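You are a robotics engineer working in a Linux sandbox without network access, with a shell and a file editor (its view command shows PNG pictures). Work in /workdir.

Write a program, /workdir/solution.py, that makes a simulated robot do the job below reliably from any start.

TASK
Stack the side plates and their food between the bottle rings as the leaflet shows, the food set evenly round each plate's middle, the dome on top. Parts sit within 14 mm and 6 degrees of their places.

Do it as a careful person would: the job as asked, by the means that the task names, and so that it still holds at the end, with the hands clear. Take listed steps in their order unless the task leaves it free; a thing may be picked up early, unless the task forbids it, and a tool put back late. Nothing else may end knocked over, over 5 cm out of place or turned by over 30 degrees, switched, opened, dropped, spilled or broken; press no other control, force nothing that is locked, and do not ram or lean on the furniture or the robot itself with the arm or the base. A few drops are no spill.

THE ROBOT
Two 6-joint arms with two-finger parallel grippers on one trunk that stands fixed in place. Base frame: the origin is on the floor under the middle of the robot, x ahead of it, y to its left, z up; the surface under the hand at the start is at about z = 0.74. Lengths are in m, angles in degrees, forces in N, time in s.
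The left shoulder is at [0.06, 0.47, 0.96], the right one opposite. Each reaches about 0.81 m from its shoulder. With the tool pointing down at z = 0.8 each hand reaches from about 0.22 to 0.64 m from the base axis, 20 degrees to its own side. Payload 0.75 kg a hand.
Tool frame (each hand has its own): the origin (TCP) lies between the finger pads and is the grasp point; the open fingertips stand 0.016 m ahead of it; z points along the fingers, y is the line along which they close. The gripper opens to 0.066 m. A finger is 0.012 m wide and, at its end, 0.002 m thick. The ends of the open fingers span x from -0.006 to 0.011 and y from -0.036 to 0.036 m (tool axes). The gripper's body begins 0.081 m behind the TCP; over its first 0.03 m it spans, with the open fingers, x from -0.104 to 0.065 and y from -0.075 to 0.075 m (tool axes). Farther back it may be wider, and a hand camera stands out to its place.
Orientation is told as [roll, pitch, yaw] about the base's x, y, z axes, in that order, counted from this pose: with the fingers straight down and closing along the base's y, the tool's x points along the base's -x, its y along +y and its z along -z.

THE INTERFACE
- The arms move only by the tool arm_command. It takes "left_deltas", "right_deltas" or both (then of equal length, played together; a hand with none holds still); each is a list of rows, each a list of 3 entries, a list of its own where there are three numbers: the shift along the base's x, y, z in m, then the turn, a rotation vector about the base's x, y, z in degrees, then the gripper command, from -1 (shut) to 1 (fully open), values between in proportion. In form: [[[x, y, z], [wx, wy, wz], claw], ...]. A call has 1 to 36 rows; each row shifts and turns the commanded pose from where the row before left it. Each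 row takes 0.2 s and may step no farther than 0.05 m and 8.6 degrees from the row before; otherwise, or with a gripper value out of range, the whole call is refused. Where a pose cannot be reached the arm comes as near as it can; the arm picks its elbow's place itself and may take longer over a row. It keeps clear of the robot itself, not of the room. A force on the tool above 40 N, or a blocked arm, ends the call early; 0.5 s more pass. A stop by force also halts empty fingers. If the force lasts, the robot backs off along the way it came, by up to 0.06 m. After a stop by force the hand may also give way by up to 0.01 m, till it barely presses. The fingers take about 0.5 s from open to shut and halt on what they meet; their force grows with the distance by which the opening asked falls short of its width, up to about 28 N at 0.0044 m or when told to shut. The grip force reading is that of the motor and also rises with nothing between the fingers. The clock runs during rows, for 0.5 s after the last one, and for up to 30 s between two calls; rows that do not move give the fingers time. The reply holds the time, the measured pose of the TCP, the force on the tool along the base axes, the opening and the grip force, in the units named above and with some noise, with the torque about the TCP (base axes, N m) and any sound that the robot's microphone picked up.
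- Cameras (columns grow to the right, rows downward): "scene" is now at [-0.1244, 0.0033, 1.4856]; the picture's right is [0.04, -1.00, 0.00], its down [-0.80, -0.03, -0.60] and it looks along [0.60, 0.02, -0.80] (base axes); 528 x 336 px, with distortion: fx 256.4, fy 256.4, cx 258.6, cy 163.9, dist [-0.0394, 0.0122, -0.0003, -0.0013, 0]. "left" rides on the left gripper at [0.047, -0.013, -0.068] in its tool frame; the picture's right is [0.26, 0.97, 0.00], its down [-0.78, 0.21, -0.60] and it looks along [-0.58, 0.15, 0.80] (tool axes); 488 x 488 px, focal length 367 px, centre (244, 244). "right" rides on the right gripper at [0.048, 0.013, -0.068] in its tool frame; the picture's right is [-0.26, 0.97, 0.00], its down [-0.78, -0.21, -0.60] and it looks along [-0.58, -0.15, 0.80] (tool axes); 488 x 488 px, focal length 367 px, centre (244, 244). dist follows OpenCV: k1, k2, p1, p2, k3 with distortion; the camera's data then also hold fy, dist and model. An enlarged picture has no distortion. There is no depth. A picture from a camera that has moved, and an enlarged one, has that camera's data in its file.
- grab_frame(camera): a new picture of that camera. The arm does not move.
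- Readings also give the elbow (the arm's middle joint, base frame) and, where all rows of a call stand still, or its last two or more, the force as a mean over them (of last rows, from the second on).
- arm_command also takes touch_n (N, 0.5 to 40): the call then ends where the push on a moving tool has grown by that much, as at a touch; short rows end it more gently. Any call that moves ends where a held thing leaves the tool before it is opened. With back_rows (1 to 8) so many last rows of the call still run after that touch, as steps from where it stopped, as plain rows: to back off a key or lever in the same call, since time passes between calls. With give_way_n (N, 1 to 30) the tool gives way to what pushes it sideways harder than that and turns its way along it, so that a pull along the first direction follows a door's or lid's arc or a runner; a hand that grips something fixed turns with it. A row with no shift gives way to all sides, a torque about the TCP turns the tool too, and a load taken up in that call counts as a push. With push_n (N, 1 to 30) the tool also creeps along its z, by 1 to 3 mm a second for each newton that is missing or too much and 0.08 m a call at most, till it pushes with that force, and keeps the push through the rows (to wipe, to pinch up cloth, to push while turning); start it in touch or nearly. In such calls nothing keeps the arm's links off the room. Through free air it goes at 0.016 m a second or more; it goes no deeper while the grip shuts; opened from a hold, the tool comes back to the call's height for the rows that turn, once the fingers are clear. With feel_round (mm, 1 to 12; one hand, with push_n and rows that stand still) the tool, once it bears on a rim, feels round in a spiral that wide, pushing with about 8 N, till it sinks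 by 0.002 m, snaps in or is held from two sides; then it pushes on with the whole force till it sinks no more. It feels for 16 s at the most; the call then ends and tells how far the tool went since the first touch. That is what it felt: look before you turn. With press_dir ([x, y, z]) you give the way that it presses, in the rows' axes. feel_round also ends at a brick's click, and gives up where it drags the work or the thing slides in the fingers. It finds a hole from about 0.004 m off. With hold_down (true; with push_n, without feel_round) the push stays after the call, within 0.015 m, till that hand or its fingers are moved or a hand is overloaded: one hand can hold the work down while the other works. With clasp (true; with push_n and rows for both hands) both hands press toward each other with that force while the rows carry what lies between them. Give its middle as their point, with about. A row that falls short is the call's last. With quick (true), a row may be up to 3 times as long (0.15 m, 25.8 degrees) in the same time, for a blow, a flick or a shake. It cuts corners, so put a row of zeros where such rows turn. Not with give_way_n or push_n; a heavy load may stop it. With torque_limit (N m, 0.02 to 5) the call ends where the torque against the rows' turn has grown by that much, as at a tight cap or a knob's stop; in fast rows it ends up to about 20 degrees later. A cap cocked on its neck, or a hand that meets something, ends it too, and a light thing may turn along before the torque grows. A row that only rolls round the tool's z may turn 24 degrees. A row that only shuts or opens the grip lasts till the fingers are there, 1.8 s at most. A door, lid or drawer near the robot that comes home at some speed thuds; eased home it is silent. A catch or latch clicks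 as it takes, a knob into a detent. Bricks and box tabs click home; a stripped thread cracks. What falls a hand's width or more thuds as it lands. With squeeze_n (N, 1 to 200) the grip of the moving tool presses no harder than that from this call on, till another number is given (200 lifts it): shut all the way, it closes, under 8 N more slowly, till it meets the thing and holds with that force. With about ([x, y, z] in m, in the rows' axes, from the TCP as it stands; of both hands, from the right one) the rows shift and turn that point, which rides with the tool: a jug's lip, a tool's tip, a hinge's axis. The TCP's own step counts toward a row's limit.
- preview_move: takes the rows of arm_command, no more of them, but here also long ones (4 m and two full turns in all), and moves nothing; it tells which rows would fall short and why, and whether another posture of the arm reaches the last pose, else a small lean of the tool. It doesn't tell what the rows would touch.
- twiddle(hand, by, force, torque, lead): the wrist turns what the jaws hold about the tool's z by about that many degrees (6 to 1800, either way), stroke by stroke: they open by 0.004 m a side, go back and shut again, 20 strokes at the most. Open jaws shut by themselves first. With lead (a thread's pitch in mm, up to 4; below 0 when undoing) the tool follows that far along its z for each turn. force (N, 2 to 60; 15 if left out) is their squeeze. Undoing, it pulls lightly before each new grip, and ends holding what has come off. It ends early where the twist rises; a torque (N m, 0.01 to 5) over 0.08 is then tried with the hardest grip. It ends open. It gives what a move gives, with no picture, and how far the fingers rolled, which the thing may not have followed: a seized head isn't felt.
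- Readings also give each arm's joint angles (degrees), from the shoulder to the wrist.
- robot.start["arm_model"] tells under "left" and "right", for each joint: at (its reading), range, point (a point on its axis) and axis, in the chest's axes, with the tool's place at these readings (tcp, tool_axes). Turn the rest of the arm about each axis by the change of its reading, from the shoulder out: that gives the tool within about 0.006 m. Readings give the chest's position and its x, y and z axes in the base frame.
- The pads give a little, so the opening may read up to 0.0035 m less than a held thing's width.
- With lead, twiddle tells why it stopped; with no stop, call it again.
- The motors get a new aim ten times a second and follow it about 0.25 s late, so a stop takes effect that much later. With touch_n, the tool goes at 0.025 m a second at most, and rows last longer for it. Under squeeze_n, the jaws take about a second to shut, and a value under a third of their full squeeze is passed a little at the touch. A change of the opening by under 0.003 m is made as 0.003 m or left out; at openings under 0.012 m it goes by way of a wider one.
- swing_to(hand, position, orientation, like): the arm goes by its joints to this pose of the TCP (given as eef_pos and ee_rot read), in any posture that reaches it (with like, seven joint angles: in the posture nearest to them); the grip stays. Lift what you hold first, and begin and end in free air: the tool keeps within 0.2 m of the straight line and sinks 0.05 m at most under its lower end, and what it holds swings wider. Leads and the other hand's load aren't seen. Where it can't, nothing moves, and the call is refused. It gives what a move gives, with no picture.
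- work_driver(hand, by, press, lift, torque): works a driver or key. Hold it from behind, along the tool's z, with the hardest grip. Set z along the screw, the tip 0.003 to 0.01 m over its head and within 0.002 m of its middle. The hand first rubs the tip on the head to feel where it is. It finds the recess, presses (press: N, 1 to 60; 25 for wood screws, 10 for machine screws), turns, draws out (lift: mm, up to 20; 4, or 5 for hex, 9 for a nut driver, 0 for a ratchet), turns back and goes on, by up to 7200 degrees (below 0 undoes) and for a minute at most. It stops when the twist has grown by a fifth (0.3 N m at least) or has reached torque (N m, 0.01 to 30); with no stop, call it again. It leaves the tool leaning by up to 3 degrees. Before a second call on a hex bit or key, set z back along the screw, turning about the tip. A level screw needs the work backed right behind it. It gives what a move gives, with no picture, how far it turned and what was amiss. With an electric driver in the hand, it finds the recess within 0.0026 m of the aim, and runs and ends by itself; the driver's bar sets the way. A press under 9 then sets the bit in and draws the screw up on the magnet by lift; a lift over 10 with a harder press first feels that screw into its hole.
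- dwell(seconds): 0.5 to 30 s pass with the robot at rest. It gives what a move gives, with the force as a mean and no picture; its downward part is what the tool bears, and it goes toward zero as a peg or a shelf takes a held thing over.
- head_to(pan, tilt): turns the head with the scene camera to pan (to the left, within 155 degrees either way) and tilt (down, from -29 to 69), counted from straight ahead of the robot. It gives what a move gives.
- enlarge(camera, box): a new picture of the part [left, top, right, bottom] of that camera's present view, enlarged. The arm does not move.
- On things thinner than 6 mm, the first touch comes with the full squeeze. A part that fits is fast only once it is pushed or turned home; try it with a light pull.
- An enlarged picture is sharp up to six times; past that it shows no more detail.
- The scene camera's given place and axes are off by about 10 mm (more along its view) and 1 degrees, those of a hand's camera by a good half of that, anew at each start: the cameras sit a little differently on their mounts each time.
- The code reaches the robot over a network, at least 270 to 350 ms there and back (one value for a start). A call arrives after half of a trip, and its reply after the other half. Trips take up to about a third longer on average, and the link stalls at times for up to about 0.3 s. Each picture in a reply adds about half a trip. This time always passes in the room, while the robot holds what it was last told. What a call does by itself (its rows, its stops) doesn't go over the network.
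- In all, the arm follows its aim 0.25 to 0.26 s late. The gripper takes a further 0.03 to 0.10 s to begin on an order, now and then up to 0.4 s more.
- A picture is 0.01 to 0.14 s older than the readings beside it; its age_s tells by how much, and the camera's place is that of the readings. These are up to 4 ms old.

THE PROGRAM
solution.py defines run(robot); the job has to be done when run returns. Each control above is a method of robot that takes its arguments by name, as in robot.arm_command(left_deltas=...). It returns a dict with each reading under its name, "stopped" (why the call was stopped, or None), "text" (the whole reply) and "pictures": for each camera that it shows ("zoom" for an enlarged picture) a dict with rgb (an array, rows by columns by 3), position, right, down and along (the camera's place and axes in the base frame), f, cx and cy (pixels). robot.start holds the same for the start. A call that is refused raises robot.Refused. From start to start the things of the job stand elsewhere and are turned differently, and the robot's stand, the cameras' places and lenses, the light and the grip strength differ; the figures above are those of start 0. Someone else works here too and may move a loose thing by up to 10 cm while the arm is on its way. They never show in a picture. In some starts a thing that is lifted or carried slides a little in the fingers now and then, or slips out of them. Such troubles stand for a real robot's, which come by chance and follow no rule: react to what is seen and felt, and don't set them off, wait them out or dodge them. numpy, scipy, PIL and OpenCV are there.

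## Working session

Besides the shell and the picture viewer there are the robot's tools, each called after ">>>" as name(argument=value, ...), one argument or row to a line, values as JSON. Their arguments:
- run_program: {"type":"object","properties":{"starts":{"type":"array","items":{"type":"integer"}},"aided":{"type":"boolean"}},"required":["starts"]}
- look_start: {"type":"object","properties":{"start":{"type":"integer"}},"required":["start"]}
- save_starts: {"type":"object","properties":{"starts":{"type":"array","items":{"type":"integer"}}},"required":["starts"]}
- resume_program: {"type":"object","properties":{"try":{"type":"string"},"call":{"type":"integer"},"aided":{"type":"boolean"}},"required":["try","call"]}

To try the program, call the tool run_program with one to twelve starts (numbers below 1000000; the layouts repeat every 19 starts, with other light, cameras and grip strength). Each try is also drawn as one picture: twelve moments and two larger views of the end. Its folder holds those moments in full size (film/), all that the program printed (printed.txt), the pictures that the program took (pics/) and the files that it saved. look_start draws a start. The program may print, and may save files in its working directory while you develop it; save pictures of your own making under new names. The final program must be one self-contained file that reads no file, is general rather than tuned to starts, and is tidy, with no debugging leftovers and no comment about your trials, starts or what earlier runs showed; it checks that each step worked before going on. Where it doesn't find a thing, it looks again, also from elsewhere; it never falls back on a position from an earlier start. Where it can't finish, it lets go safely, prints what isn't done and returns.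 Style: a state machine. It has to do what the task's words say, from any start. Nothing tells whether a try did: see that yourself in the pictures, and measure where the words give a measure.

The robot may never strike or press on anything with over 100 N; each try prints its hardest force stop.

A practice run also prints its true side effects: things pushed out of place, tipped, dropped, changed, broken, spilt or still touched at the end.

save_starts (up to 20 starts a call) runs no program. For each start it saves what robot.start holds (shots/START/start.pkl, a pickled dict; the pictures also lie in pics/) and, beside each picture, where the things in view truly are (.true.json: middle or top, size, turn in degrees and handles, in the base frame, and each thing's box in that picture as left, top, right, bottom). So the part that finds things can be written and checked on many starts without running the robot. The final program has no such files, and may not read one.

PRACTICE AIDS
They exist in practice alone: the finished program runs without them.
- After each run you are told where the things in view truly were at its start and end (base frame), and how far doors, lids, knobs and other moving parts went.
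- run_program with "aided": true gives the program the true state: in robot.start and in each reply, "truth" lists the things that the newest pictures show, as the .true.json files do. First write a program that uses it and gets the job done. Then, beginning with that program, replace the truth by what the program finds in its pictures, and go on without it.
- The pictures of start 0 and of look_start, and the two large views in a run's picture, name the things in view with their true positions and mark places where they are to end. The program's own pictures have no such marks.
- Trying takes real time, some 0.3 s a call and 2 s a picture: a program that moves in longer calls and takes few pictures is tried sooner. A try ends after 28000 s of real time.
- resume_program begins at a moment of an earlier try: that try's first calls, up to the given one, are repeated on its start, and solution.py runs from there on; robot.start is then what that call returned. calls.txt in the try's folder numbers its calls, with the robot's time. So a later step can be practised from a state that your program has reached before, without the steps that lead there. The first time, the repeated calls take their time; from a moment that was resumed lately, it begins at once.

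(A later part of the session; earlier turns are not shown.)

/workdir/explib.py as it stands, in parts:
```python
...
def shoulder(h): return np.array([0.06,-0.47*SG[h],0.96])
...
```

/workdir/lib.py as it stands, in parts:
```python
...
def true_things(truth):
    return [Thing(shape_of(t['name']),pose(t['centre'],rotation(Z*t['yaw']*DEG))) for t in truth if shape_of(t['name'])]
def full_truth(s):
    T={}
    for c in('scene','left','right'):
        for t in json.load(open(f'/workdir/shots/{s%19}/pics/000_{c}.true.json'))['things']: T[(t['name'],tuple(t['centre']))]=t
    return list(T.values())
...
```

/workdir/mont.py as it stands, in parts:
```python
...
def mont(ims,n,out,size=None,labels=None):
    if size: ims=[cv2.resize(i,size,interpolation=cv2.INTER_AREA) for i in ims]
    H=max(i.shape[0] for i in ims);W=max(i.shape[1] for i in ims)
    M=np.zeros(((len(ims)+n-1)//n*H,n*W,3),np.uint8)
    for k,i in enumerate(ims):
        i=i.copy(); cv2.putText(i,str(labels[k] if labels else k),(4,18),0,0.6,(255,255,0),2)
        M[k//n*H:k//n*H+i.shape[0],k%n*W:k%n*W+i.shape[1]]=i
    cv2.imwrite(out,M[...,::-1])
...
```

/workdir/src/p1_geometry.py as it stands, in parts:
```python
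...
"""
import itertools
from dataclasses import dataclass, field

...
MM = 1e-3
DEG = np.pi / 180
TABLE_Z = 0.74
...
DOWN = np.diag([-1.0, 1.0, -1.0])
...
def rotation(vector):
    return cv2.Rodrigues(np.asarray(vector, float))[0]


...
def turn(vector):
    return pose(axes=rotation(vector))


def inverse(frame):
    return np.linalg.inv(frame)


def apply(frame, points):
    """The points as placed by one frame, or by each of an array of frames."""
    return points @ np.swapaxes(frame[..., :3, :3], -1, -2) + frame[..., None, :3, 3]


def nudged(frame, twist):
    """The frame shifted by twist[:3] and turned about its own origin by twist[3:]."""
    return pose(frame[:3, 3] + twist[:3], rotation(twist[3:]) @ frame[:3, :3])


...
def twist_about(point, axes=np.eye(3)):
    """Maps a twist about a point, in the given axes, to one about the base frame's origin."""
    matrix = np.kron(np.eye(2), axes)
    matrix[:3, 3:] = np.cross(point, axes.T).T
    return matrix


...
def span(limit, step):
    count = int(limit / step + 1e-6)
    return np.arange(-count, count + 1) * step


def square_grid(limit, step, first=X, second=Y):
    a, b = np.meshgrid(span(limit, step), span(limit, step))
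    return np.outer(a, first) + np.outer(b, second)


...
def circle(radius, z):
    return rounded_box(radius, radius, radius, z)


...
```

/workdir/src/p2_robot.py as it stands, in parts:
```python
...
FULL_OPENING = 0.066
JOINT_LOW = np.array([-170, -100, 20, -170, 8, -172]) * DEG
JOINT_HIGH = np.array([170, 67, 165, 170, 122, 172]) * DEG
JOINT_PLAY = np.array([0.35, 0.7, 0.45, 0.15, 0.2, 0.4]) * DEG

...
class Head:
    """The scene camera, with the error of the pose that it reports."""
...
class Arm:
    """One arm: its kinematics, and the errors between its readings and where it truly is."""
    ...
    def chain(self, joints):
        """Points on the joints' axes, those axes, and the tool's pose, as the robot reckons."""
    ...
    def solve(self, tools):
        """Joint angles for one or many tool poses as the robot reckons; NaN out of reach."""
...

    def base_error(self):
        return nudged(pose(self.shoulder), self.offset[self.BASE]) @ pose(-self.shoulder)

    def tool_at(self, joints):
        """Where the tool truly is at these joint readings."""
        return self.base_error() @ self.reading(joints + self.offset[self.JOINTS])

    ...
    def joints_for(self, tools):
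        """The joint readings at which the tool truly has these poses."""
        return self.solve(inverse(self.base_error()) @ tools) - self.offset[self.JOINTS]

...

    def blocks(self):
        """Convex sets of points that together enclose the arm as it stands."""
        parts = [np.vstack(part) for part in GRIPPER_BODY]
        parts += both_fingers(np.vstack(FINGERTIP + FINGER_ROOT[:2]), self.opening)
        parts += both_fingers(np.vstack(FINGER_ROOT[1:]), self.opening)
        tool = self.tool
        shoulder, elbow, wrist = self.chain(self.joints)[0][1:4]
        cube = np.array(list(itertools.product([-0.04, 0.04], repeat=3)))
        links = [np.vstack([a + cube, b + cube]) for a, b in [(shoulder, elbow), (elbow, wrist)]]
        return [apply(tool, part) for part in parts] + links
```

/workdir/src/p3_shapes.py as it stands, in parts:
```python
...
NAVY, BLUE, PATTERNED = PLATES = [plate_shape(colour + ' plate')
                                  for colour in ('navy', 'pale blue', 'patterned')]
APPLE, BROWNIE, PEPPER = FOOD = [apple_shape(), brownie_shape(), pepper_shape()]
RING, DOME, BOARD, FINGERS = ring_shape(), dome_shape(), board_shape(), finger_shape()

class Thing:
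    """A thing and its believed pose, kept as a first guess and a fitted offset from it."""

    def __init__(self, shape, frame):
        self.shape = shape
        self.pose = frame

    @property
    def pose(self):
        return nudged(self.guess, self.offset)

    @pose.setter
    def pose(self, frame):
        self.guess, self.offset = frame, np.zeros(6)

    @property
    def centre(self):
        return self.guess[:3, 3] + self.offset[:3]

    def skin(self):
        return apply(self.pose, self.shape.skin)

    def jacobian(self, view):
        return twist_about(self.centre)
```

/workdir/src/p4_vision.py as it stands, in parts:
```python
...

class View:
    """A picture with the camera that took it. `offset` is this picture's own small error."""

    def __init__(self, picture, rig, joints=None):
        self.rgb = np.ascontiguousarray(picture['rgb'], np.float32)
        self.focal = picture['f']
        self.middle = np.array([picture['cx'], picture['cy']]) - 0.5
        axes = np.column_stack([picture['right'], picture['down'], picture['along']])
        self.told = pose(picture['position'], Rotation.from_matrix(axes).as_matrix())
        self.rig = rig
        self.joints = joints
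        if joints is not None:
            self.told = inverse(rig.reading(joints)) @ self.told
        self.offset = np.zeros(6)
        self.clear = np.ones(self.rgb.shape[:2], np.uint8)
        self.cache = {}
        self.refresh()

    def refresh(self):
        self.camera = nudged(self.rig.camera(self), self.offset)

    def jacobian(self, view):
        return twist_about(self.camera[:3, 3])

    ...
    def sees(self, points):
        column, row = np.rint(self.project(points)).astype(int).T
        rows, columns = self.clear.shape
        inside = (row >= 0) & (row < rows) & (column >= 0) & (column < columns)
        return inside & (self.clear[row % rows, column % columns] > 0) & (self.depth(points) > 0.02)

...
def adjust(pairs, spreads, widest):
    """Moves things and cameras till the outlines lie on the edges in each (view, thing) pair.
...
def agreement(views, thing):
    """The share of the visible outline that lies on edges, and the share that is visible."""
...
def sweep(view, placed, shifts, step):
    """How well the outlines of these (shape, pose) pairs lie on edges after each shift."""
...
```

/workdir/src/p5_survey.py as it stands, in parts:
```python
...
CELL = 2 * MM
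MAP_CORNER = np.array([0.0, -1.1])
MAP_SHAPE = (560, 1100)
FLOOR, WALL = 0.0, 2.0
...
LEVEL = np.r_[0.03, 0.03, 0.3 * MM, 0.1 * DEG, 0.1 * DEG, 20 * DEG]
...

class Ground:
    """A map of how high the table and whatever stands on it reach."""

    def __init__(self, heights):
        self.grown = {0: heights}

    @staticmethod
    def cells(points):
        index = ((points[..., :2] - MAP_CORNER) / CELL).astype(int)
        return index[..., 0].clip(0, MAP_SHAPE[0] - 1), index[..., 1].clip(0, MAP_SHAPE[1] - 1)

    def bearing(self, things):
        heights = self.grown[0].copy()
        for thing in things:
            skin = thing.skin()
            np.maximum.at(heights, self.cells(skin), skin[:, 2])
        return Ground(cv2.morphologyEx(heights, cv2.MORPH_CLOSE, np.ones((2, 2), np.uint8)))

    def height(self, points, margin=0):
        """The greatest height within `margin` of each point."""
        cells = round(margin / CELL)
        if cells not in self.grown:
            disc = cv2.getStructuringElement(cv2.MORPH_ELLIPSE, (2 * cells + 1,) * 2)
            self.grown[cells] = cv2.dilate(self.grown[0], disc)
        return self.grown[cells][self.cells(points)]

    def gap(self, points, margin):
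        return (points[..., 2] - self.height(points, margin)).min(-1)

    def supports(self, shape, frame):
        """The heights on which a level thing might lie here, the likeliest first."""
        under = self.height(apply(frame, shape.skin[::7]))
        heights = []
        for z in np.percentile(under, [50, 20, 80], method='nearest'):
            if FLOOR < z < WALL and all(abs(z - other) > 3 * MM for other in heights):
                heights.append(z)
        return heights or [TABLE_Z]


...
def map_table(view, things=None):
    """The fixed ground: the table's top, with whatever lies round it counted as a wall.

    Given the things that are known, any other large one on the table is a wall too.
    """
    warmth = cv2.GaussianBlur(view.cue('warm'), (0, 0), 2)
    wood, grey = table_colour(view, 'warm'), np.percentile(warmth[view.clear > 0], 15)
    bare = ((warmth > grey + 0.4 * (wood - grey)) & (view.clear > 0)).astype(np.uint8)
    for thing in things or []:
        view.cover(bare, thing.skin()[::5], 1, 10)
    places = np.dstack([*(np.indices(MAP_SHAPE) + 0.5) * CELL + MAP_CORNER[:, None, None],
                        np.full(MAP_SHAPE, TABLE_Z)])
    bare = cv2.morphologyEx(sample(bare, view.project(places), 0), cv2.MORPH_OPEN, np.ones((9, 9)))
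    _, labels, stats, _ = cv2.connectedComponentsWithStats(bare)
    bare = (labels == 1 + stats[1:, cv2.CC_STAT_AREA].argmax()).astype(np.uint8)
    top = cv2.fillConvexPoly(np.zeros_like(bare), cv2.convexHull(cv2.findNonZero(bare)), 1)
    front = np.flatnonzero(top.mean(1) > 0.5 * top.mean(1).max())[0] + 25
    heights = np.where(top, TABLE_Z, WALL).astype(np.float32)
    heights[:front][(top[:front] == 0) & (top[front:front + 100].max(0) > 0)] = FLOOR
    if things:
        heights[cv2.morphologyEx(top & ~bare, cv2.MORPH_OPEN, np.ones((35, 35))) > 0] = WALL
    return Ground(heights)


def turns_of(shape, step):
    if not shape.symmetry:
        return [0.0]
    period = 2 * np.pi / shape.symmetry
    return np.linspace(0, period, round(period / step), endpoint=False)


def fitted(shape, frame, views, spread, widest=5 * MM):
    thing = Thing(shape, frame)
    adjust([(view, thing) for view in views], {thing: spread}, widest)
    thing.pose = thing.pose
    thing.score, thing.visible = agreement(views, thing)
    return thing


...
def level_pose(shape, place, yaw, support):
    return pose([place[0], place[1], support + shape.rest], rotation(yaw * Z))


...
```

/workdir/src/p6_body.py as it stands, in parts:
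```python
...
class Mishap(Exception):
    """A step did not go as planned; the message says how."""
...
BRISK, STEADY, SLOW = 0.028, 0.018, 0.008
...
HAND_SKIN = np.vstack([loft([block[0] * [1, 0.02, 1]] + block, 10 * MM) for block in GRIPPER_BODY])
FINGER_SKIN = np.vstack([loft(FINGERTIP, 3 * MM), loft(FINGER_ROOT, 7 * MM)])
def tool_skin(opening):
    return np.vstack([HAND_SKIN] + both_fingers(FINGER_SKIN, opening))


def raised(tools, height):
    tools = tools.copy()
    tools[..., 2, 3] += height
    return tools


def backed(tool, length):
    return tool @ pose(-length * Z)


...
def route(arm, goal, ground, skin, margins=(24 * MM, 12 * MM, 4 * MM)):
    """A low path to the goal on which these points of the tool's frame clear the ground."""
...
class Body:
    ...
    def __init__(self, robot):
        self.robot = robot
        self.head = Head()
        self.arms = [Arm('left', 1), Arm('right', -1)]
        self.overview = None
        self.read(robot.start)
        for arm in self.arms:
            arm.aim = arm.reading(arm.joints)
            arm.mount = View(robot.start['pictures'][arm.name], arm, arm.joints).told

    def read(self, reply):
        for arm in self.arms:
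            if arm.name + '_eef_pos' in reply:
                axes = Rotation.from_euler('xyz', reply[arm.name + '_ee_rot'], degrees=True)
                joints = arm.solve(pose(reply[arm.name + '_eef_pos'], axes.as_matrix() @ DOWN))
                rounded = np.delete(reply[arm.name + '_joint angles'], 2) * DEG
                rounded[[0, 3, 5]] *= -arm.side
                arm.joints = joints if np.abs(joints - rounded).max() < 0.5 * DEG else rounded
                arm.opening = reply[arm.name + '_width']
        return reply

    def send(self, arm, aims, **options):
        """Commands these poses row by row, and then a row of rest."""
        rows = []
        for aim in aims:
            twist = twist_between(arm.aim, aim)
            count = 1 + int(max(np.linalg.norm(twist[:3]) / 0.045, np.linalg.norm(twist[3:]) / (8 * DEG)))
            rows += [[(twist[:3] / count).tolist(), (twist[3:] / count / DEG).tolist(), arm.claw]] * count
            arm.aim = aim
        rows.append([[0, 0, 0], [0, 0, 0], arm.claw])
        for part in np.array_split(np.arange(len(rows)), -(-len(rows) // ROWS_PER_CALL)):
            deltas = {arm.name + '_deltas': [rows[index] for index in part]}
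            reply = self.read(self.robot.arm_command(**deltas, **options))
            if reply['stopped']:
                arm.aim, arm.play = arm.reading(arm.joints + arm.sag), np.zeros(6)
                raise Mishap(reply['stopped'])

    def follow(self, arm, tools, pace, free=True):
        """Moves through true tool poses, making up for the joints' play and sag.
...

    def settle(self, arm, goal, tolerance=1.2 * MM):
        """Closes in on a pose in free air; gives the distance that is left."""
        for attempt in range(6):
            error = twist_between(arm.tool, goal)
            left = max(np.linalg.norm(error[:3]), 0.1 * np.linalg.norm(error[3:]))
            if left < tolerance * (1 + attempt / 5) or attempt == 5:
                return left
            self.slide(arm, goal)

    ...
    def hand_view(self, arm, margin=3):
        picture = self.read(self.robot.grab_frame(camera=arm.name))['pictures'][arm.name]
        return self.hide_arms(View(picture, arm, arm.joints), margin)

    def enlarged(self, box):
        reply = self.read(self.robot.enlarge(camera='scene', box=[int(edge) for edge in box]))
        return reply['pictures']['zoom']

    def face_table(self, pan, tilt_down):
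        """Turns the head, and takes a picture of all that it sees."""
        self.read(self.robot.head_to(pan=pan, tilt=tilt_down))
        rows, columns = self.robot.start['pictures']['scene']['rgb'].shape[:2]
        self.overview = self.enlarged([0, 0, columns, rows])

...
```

```bash
cd /workdir; python3 - <<'E'
s=open('src/p2_robot.py').read()
s=s.replace("[0.35, 0.7, 0.45, 0.15, 0.2, 0.4]","[0.25, 0.65, 0.25, 0.05, 0.05, 0.25]")
open('src/p2_robot.py','w').write(s)

s=open('src/p3_shapes.py').read()
a=s.index('class Thing:')
s=s[:a]+'''class Thing:
    """A thing and its believed pose: a first guess, and a fitted offset in the pivot's frame."""

    def __init__(self, shape, frame, pivot=None):
        self.shape = shape
        self.place(frame, pivot)
        self.score = self.visible = 0.0

    def place(self, frame, pivot=None):
        self.pivot = pose(frame[:3, 3]) if pivot is None else pivot
        self.guess = inverse(self.pivot) @ frame
        self.offset = np.zeros(6)

    @property
    def pose(self):
        return self.pivot @ nudged(np.eye(4), self.offset) @ self.guess

    @property
    def centre(self):
        return self.pose[:3, 3]

    def skin(self):
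        return apply(self.pose, self.shape.skin)

    def jacobian(self, view):
        return twist_about((self.pivot @ pose(self.offset[:3]))[:3, 3], self.pivot[:3, :3])
'''
open('src/p3_shapes.py','w').write(s)

s=open('src/p5_survey.py').read()
s=s.replace('''def fitted(shape, frame, views, spread, widest=5 * MM):
    thing = Thing(shape, frame)
    adjust([(view, thing) for view in views], {thing: spread}, widest)
    thing.pose = thing.pose
''','''def fitted(shape, frame, views, spread, widest=5 * MM, pivot=None):
    thing = Thing(shape, frame, pivot)
    adjust([(view, thing) for view in views], {thing: spread}, widest)
    thing.place(thing.pose)
''')
s=s.replace('''        return np.array([int]''','')
s=s.replace('''    def supports(self, shape, frame):
        """The heights on which a level thing might lie here, the likeliest first."""
        under = self.height(apply(frame, shape.skin[::7]))
        heights = []
        for z in np.percentile(under, [50, 20, 80], method='nearest'):
''','''    def supports(self, shape, frame):
        """The heights on which a level thing might lie here, the likeliest first."""
        under = self.height(apply(frame, shape.skin[::7]))
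        heights = []
        shares = [50, 20, 80] if shape in FOOD else [99, 50]
        for z in np.percentile(under, shares, method='nearest'):
''')
open('src/p5_survey.py','w').write(s)

s=open('src/p6_body.py').read()
a=s.index('    def read(self, reply):'); b=s.index('    def send(')
s=s[:a]+'''    def read(self, reply):
        for arm in self.arms:
            axes = Rotation.from_euler('xyz', reply[arm.name + '_ee_rot'], degrees=True)
            rounded = np.delete(reply[arm.name + '_joint angles'], 2) * DEG
            arm.joints = rounded * [-arm.side, 1, 1, -arm.side, 1, -arm.side]
            arm.refine(pose(reply[arm.name + '_eef_pos'], axes.as_matrix() @ DOWN))
            arm.opening = reply[arm.name + '_width']
        return reply

'''+s[b:]
s=s.replace('''        picture = self.read(self.robot.grab_frame(camera=arm.name))['pictures'][arm.name]
''','''        picture = self.robot.grab_frame(camera=arm.name)['pictures'][arm.name]
        arm.refine(camera_pose(picture) @ inverse(arm.mount))
''')
s=s.replace("reply = self.read(self.robot.enlarge(camera='scene', box=[int(edge) for edge in box]))","reply = self.robot.enlarge(camera='scene', box=[int(edge) for edge in box])")
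s=s.replace("arm.mount = View(robot.start['pictures'][arm.name], arm, arm.joints).told","arm.mount = inverse(arm.aim) @ camera_pose(robot.start['pictures'][arm.name])")
s=s.replace("self.read(self.robot.head_to(pan=pan, tilt=tilt_down))","self.robot.head_to(pan=pan, tilt=tilt_down)")
open('src/p6_body.py','w').write(s)

s=open('src/p2_robot.py').read()
s=s.replace('''    def base_error(self):''','''    def refine(self, reading):
        """Makes the joint readings finer by the tool's pose as the robot reckons it."""
        joints = self.solve(reading)
        if np.abs(joints - self.joints).max() < 2 * DEG:
            self.joints = joints

    def base_error(self):''')
open('src/p2_robot.py','w').write(s)

s=open('src/p4_vision.py').read()
s=s.replace('''        axes = np.column_stack([picture['right'], picture['down'], picture['along']])
        self.told = pose(picture['position'], Rotation.from_matrix(axes).as_matrix())
''','''        self.told = camera_pose(picture)
''')
s=s.replace('''class View:''','''def camera_pose(picture):
    axes = np.column_stack([picture['right'], picture['down'], picture['along']])
    return pose(picture['position'], Rotation.from_matrix(axes).as_matrix())


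class View:''')
open('src/p4_vision.py','w').write(s)
E
cat > src/p7_calibration.py <<'E'


# ---------------------------------------------------------------- calibration

LANDMARKS = PLATES + [RING, DOME]
VIEW_SLACK = np.r_[[0.5 * MM] * 3, [0.07 * DEG] * 3]
ROUGH_SLACK = np.r_[[2 * MM] * 3, [0.3 * DEG] * 3]


def looking_at(arm, point, distance_off, axes):
    """The tool pose with these axes at which the hand's camera looks at the point."""
    return pose(point - axes @ (arm.mount @ [0, 0, distance_off, 1])[:3], axes)


def lookouts(arm, points, ground, count):
    """Safe tool poses, at assorted turns and leans, that each look at one of these points."""
    draw = np.random.default_rng(count)
    tools = np.array([
        looking_at(arm, points[draw.integers(len(points))], draw.uniform(0.24, 0.4),
                   rotation(np.r_[draw.uniform(-30, 30, 2), 0] * DEG)
                   @ rotation(draw.uniform(-np.pi, np.pi) * Z) @ DOWN) for _ in range(count)])
    joints = arm.joints_for(tools)
    room = np.minimum(joints - JOINT_LOW, JOINT_HIGH - joints).min(1)
    tools = tools[(room > 10 * DEG) & (tools[:, 0, 3] > 0.25) & (tools[:, 1, 3] * arm.side > -0.1)]
    return tools[ground.gap(apply(tools, tool_skin(FULL_OPENING)[::3]), 0.07) > 0.06]


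def telling_poses(arm, tools, count):
    """Of these poses, those that together tell most about the arm, in an order of short moves."""
    joints = arm.joints_for(tools)
    gains = []
    for angles in joints:
        slope = arm.slope(angles, arm.mount)
        camera = (arm.tool_at(angles) @ arm.mount)[:3, 3]
        slope = np.linalg.solve(twist_about(camera), slope) / VIEW_SLACK[:, None]
        gains.append(slope.T @ slope)
    known, chosen = np.diag(Arm.SPREAD ** -2.0), []
    for _ in range(min(count, len(tools))):
        worth = np.linalg.slogdet(known + np.array(gains))[1]
        worth[chosen] = -np.inf
        chosen.append(worth.argmax())
        known = known + gains[chosen[-1]]
    return tools[sorted(chosen, key=lambda index: joints[index, 5] - joints[index, 0])]


def align(view, things):
    """Finds a hand camera's pose from the things in its picture; gives those that fit there."""
    near = [thing for thing in things if view.sees(thing.skin()[::20]).mean() > 0.15]
    if not near:
        return []
    axes = view.camera[:3, :3].T
    shifts = square_grid(0.045, 2.5 * MM, axes[0], axes[1])
    guesses = []
    for roll, ahead in itertools.product(span(6 * DEG, 2 * DEG), (-0.015, 0, 0.015)):
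        view.offset = np.r_[ahead * axes[2], roll * axes[2]]
        view.refresh()
        scores = sweep(view, [(thing.shape, thing.pose) for thing in near], shifts, 5 * MM)
        guesses.append((scores.max(), view.offset - np.r_[shifts[scores.argmax()], 0, 0, 0]))
    view.offset = max(guesses, key=lambda guess: guess[0])[1]
    view.refresh()
    adjust([(view, thing) for thing in near], {view: np.r_[[0.03] * 3, [0.1] * 3]}, 6 * MM)
    return [thing for thing in near if agreement([view], thing)[0] > 0.45]


def finger_view(arm, views):
    """A view in the tool's frame, in which only the open fingers stay dark."""
    view = copy.copy(views[0])
    view.rgb = np.percentile([other.rgb for other in views], 75, axis=0).astype(np.float32)
    view.clear = np.ones_like(view.clear)
    view.told, view.joints, view.offset, view.cache = arm.mount, None, np.zeros(6), {}
    view.refresh()
    return view


def calibrate_arm(body, arm, things, ground):
    """Looks at the large things from many sides; gives the (view, thing) pairs that fit."""
    landmarks = [thing for thing in things if thing.shape in LANDMARKS]
    tools = lookouts(arm, [thing.centre for thing in landmarks], ground, 2500)
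    pairs, views = [], []
    for tool in telling_poses(arm, tools, 10):
        body.travel(arm, tool, ground, margins=(0.06, 0.04))
        view = body.hand_view(arm, 12)
        seen = align(view, landmarks)
        if seen:
            views.append(view)
            pairs += [(view, thing) for thing in seen]
            adjust(pairs, {arm: Arm.SPREAD, **dict.fromkeys(views, 2 * ROUGH_SLACK)}, 3 * MM)
        view.cache.clear()
    pairs = [(view, thing) for view, thing in pairs if agreement([view], thing)[0] > 0.45]
    if len({view for view, _ in pairs}) < 6:
        arm.offset = np.zeros(18)
        raise Mishap(f'too few pictures of the {arm.name} hand fit the things on the table')
    fingers, tips = finger_view(arm, views), Thing(FINGERS, np.eye(4))
    adjust([(fingers, tips)], {fingers: np.r_[[6 * MM] * 3, [0.2 * DEG] * 3]}, 8 * MM)
    return pairs + [(fingers, tips)]


def adjust_all(body, pairs):
    """Fits both arms, the scene camera and the things to all the pictures at once."""
    rigs = {body.head: Head.SPREAD, **dict.fromkeys(body.arms, Arm.SPREAD)}
    things = {thing: LEVEL for _, thing in pairs if thing.shape is not FINGERS}
    views = [view for view, _ in pairs if view.rig is not body.head]
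    for slack, widest in ((ROUGH_SLACK, 4 * MM), (VIEW_SLACK, 2 * MM)):
        adjust(pairs, {**rigs, **things, **dict.fromkeys(views, slack)}, widest)
E
cat > src/p8_planner.py <<'E'


# ---------------------------------------------------------------- planning grasps

PAD = np.array([2.6, 0, 7.7]) * MM
LEANS = (0, 12, -12, 23, -23, 33, -33)
PICK_SPARES = {16 * MM: 0.0, 10 * MM: 1.0}
RELEASE_SPARES = {12 * MM: 0.0, 8 * MM: 0.3, 5 * MM: 1.0}
RELAY_COST = 2.5


class Handling:
    """How a kind of thing is held: tool poses in its frame, and the turns that leave it alike.

    A grip is (fingertips' middle in mm, yaw of the closing line from y, roll, width in mm, cost).
    """

    def __init__(self, grips, squeeze, pace, turns, rolls=(0,), leans=LEANS):
        holds, widths, costs = [], [], []
        for (tips, yaw, roll, width, cost), lean, flip in itertools.product(grips, leans, (0, np.pi)):
            lean *= DEG
            upright = pose(np.array(tips) * MM, rotation(yaw * DEG * Z) @ DOWN) @ turn(roll * DEG * X)
            pad = backed(upright, 8 * MM * np.cos(lean) + 6 * MM * abs(np.sin(lean)))
            holds.append(pad @ turn(lean * Y) @ turn(flip * Z) @ pose(-PAD))
            widths.append(width * MM)
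            costs.append(cost + (lean / (30 * DEG)) ** 2)
        self.holds, self.widths, self.costs = np.array(holds), np.array(widths), np.array(costs)
        self.squeeze, self.pace = squeeze, pace
        alike = list(itertools.product(np.arange(turns) * 2 * np.pi / turns, np.array(rolls) * DEG))
        self.alike = np.array([turn(yaw * Z) @ turn(roll * X) for yaw, roll in alike])
        self.alike_costs = np.array([(roll / (30 * DEG)) ** 2 for _, roll in alike])


HANDLING = {
    **dict.fromkeys(PLATES, Handling([((0, 88.5, -1.5), 0, 25, 4, 0)], 200, STEADY, 36, leans=(0,))),
    RING: Handling([((0, 64.3, 6), 0, 0, 2, 0)], 200, BRISK, 4),
    DOME: Handling([((0, 0, 37), yaw, 0, 41, 0) for yaw in range(0, 90, 15)], 14, STEADY, 4),
    APPLE: Handling([((0, -0.5, -9), 0, 6, 28, 0)], 6, BRISK, 1),
    BROWNIE: Handling([((0, 0, z), yaw, 0, width, cost) for yaw, width in ((90, 45), (0, 34))
                       for z, cost in ((-6, 0), (0, 1))], 4.5, BRISK, 2),
    PEPPER: Handling([((6, 0, z), 0, 0, 27, cost) for z, cost in ((-6.5, 0), (-2.5, 1.5))],
                     6, BRISK, 1, rolls=(0, 15, -15, 30, -30)),
}


@dataclass
class Transfer:
    """One thing's way from where it lies to a goal, in one hand."""
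    cost: float
    arm: Arm
    thing: Thing
    start: np.ndarray
    hold: np.ndarray
    width: float
    opening: float
    goal: np.ndarray


def strain(arm, tools):
    """How awkward each tool pose, and the way off it, is for the arm; infinite out of reach."""
    cost = (np.arccos(np.clip(-tools[:, 2, 2], -1, 1)) / (30 * DEG)) ** 2
    for poses in (tools, raised(tools, 0.04), backed(tools, 0.05)):
        joints = arm.joints_for(poses)
        room = np.minimum(joints - JOINT_LOW, JOINT_HIGH - joints)
        cost += np.where(room > 0, np.exp(-np.abs(room) / (8 * DEG)), np.inf).sum(1)
    return cost


def crowding(tools, openings, ground):
    """How closely the hand is hemmed in at each pose and opening; infinite where it collides."""
    hand = apply(tools, HAND_SKIN)
    outward = tools[:, None, :3, 1] * openings[:, None, None] / 2
    fingers = np.hstack([apply(tools, FINGER_SKIN * [1, side, 1]) + side * outward for side in (1, -1)])
    cost = np.zeros(len(tools))
    for margin, price in ((0, np.inf), (2 * MM, 3.0), (4 * MM, 1.0), (8 * MM, 0.4)):
        gap = np.minimum(ground.gap(fingers, margin), ground.gap(hand, 12 * MM + 3 * margin) - 5 * MM)
        cost[gap < 0] += price
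    return cost


def rate_holds(arm, shape, frame, ground, spares, holds=None, widths=None):
    """For each hold on a thing at this pose: its least cost, the thing's pose and the opening."""
    handling = HANDLING[shape]
    if holds is None:
        holds, widths = handling.holds, handling.widths
    frames = frame @ handling.alike
    tools = (frames[:, None] @ holds).reshape(-1, 4, 4)
    cost = strain(arm, tools) + np.repeat(handling.alike_costs, len(holds))
    cost += 0.1 * np.nan_to_num(np.abs(arm.joints_for(tools) - arm.joints).max(1))
    openings = np.minimum(np.add.outer(list(spares), np.tile(widths, len(frames))), FULL_OPENING)
    cost = np.add.outer(list(spares.values()), cost)
    for row, opening in zip(cost, openings):
        reached = np.isfinite(row)
        row[reached] += crowding(tools[reached], opening[reached], ground)
    cost, openings = cost.reshape(-1, len(holds)), openings.reshape(-1, len(holds))
    best, each = cost.argmin(0), np.arange(len(holds))
    return cost[best, each], frames[best % len(frames)], openings[best, each]


def plan_transfer(arm, thing, goal, ground, picks=None):
    """The best way for this arm to take the thing straight to the goal."""
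    handling = HANDLING[thing.shape]
    cost, starts, openings = picks or rate_holds(arm, thing.shape, thing.pose, ground, PICK_SPARES)
    cost = cost + handling.costs + rate_holds(arm, thing.shape, goal, ground, RELEASE_SPARES)[0]
    best = cost.argmin()
    return Transfer(cost[best], arm, thing, starts[best], handling.holds[best],
                    handling.widths[best], openings[best], goal)


def room_on_table(ground):
    """For each cell of the map, how far the bare table reaches round it."""
    bare = (np.abs(ground.grown[0] - TABLE_Z) < MM).astype(np.uint8)
    bare[ground.height(cell_centres(), 0) == FLOOR] = 0
    near_edge = cv2.dilate((ground.grown[0] == FLOOR).astype(np.uint8), np.ones((35, 35), np.uint8))
    return cv2.distanceTransform(bare & (1 - near_edge), cv2.DIST_L2, 5) * CELL


def free_spots(shape, ground, site, shoulders, count):
    """Poses on the bare table, clear of the stack's site, that are near to these shoulders."""
    places = cell_centres()[::4, ::4]
    room = room_on_table(ground)[::4, ::4] - shape.radius
    room = np.minimum(room, np.linalg.norm(places - site, axis=-1) - 0.13 - shape.radius)
    cost = 0.7 * np.maximum(0.035 - room, 0) + np.max(
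        [np.abs(np.linalg.norm(places - shoulder[:2], axis=-1) - 0.45) for shoulder in shoulders], 0)
    cost[room < 8 * MM] = np.inf
    spots = []
    while len(spots) < count and np.isfinite(cost.min()):
        spots.append(places[np.unravel_index(cost.argmin(), cost.shape)])
        cost[np.linalg.norm(places - spots[-1], axis=-1) < 0.04] = np.inf
    return [level_pose(shape, spot, yaw, TABLE_Z) for spot in spots
            for yaw in turns_of(shape, 45 * DEG if shape in FOOD else 30 * DEG)]


def plan_move(arms, thing, goal, ground, site):
    """The best first transfer toward the goal: straight, or by way of a free spot on the table.

    Without a goal the thing is only set aside.
    """
    shape = thing.shape
    picks = {arm: rate_holds(arm, shape, thing.pose, ground, PICK_SPARES) for arm in arms}
    plans, seconds = [], arms
    if goal is not None:
        plans = [plan_transfer(arm, thing, goal, ground, picks[arm]) for arm in arms]
        ends = {arm: HANDLING[shape].costs + rate_holds(arm, shape, goal, ground, RELEASE_SPARES)[0]
                for arm in arms}
    for first, second in itertools.product(arms, seconds):
        last_leg = 0 if goal is None else RELAY_COST + ends[second].min()
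        least = (picks[first][0] + HANDLING[shape].costs).min() + last_leg
        if least >= min([plan.cost for plan in plans] + [np.inf]) or goal is None and first is not second:
            continue
        for spot in free_spots(shape, ground, site, [first.shoulder, second.shoulder], 6):
            plans.append(plan_transfer(first, thing, spot, ground, picks[first]))
            if goal is not None and np.isfinite(plans[-1].cost):
                onward = rate_holds(second, shape, spot, ground, PICK_SPARES)[0] + ends[second]
                plans[-1].cost += RELAY_COST + onward.min()
    return min((plan for plan in plans if np.isfinite(plan.cost)), key=lambda plan: plan.cost,
               default=None)


def choose_site(arms, things, table):
    """Where to build: well within one arm's reach, with room all round, and near the food."""
    places = cell_centres()[::4, ::4]
    others = [thing for thing in things if thing.shape is not NAVY]
    food = np.array([thing.centre[:2] for thing in things if thing.shape in FOOD])
    room = room_on_table(table.bearing(others))[::4, ::4] - NAVY.radius
    wall = cv2.distanceTransform((table.grown[0] < WALL).astype(np.uint8), cv2.DIST_L2, 5)[::4, ::4] * CELL
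    to_food = np.linalg.norm(places[..., None, :] - food, axis=-1)
    reach = np.min([np.linalg.norm(places - arm.shoulder[:2], axis=-1) for arm in arms], 0)
    cost = (to_food.mean(-1) + (np.maximum(0.06 - room, 0) / 0.04) ** 2
            + (np.maximum(0.19 - wall, 0) / 0.05) ** 2
            + (np.maximum(0.23 - to_food.min(-1), 0) / 0.05) ** 2
            + (np.maximum(np.abs(reach - 0.44) - 0.04, 0) / 0.05) ** 2)
    cost[(room < 8 * MM) | (reach > 0.56)] = np.inf
    if not np.isfinite(cost.min()):
        return None
    return places[np.unravel_index(cost.argmin(), cost.shape)]
E
python3 - <<'E'
s=open('/workdir/src/p8_planner.py').read()
s=s.replace("    bare[ground.height(cell_centres(), 0) == FLOOR] = 0\n","")
s=s.replace("    plans, seconds = [], arms\n","    plans = []\n").replace("itertools.product(arms, seconds)","itertools.product(arms, arms)")
open('/workdir/src/p8_planner.py','w').write(s)
s=open('/workdir/src/p5_survey.py').read()
s=s.replace('''    places = np.dstack([*(np.indices(MAP_SHAPE) + 0.5) * CELL + MAP_CORNER[:, None, None],
                        np.full(MAP_SHAPE, TABLE_Z)])
''','''    places = np.dstack([cell_centres(), np.full(MAP_SHAPE, TABLE_Z)])
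''')
s=s.replace('''class Ground:''','''def cell_centres():
    return (np.dstack(np.indices(MAP_SHAPE)) + 0.5) * CELL + MAP_CORNER


class Ground:''')
s=s.replace("return (points[..., 2] - self.height(points, margin)).min(-1)","return (points[..., 2] - self.height(points, margin)).min(-1, initial=np.inf)")
open('/workdir/src/p5_survey.py','w').write(s)
s=open('/workdir/src/p2_robot.py').read()
a=s.index("    def jacobian(self, view):\n        columns"); b=s.index("    def blocks")
s=s[:a]+'''    def slope(self, joints, mount):
        """How the hand's camera moves with each of the offsets."""
        columns, tool = np.zeros((6, 18)), np.eye(4)
        if joints is not None:
            points, axes, tool = self.chain(joints + self.offset[self.JOINTS])
            columns[:, self.JOINTS] = np.c_[np.cross(points, axes), axes].T
            columns[:, self.BASE] = twist_about(self.shoulder)
        columns[:, self.MOUNT] = twist_about((tool @ mount)[:3, 3], tool[:3, :3])
        return columns

    def jacobian(self, view):
        return self.slope(view.joints, view.told)

'''+s[b:]
open('/workdir/src/p2_robot.py','w').write(s)
s=open('/workdir/src/p1_geometry.py').read()
s=s.replace("import itertools\n","import copy\nimport enum\nimport itertools\n")
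open('/workdir/src/p1_geometry.py','w').write(s)
s=open('/workdir/src/p6_body.py').read()
s=s.replace('''    def settle(self''','''    def travel(self, arm, goal, ground, load=np.zeros((0, 3)), pace=BRISK, **options):
        """Goes to a pose over the ground; `load` holds the points of a thing in the tool's frame."""
        skin = np.vstack([tool_skin(arm.opening), load])
        self.follow(arm, route(arm, goal, ground, skin, **options), pace)

    def settle(self''')
open('/workdir/src/p6_body.py','w').write(s)
E
cat > t_plan.py <<'E'
from lib import *
def table_for(T,s):
    c=cell_centres(); h=np.full(MAP_SHAPE,TABLE_Z,np.float32); navy=[t for t in T if t.shape is NAVY][0]
    wall=-.67 if s in(4,5,9,10,13,15) else -.83; front=min(t.skin()[:,0].min() for t in T if t.shape is BOARD)-.1
    h[c[...,0]<front]=FLOOR; h[(c[...,1]<wall)|(c[...,1]>wall+1.34)]=WALL
    h[(c[...,0]>navy.centre[0]+.15)&(abs(c[...,1]-navy.centre[1]-.32)<.22)]=WALL
    return Ground(h)
if __name__=='__main__':
  ims=[]
  arms=[Arm('left',1),Arm('right',-1)]
  for a in arms: a.joints=a.solve(pose([.29,.36*a.side,1.16],DOWN))
  for s in range(19):
    T=true_things(full_truth(s)); tb=table_for(T,s); site=choose_site(arms,T,tb); g=tb.bearing(T)
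    im=cv2.cvtColor(((g.grown[0]-.72)*2000).clip(0,255).astype(np.uint8),cv2.COLOR_GRAY2RGB)
    if site is not None:
        i,j=Ground.cells(site); cv2.circle(im,(int(j),int(i)),48,(255,0,0),2); print(s,site,np.linalg.norm(site-arms[1].shoulder[:2]).round(3),(room_on_table(tb.bearing([t for t in T if t.shape is not NAVY]))[i,j]-.0955).round(3))
    ims.append(np.ascontiguousarray(im[90:420,100:900][::-1,::-1]))
  mont(ims,4,'v/o.png',(480,198))
E
python3 t_plan.py
```

```text
0 [ 0.513 -0.643] 0.485 0.055
1 [ 0.441 -0.611] 0.406 0.057
2 [ 0.457 -0.595] 0.416 0.06
3 [ 0.521 -0.603] 0.48 0.058
4 [ 0.465 -0.467] 0.405 0.059
5 [ 0.457 -0.475] 0.397 0.058
6 [ 0.433 -0.611] 0.399 0.063
7 [ 0.433 -0.619] 0.402 0.061
8 [ 0.417 -0.651] 0.4 0.055
9 [ 0.489 -0.467] 0.429 0.058
10 [ 0.457 -0.483] 0.397 0.062
11 [0.521 0.341] 0.933 0.047
12 [ 0.521 -0.659] 0.498 0.04
13 [ 0.441 -0.499] 0.382 0.046
14 [ 0.521 -0.587] 0.476 0.059
15 [ 0.521 -0.507] 0.462 0.039
16 [ 0.465 -0.619] 0.432 0.059
17 [ 0.505 -0.659] 0.483 0.05
18 [ 0.505 -0.643] 0.477 0.061
```

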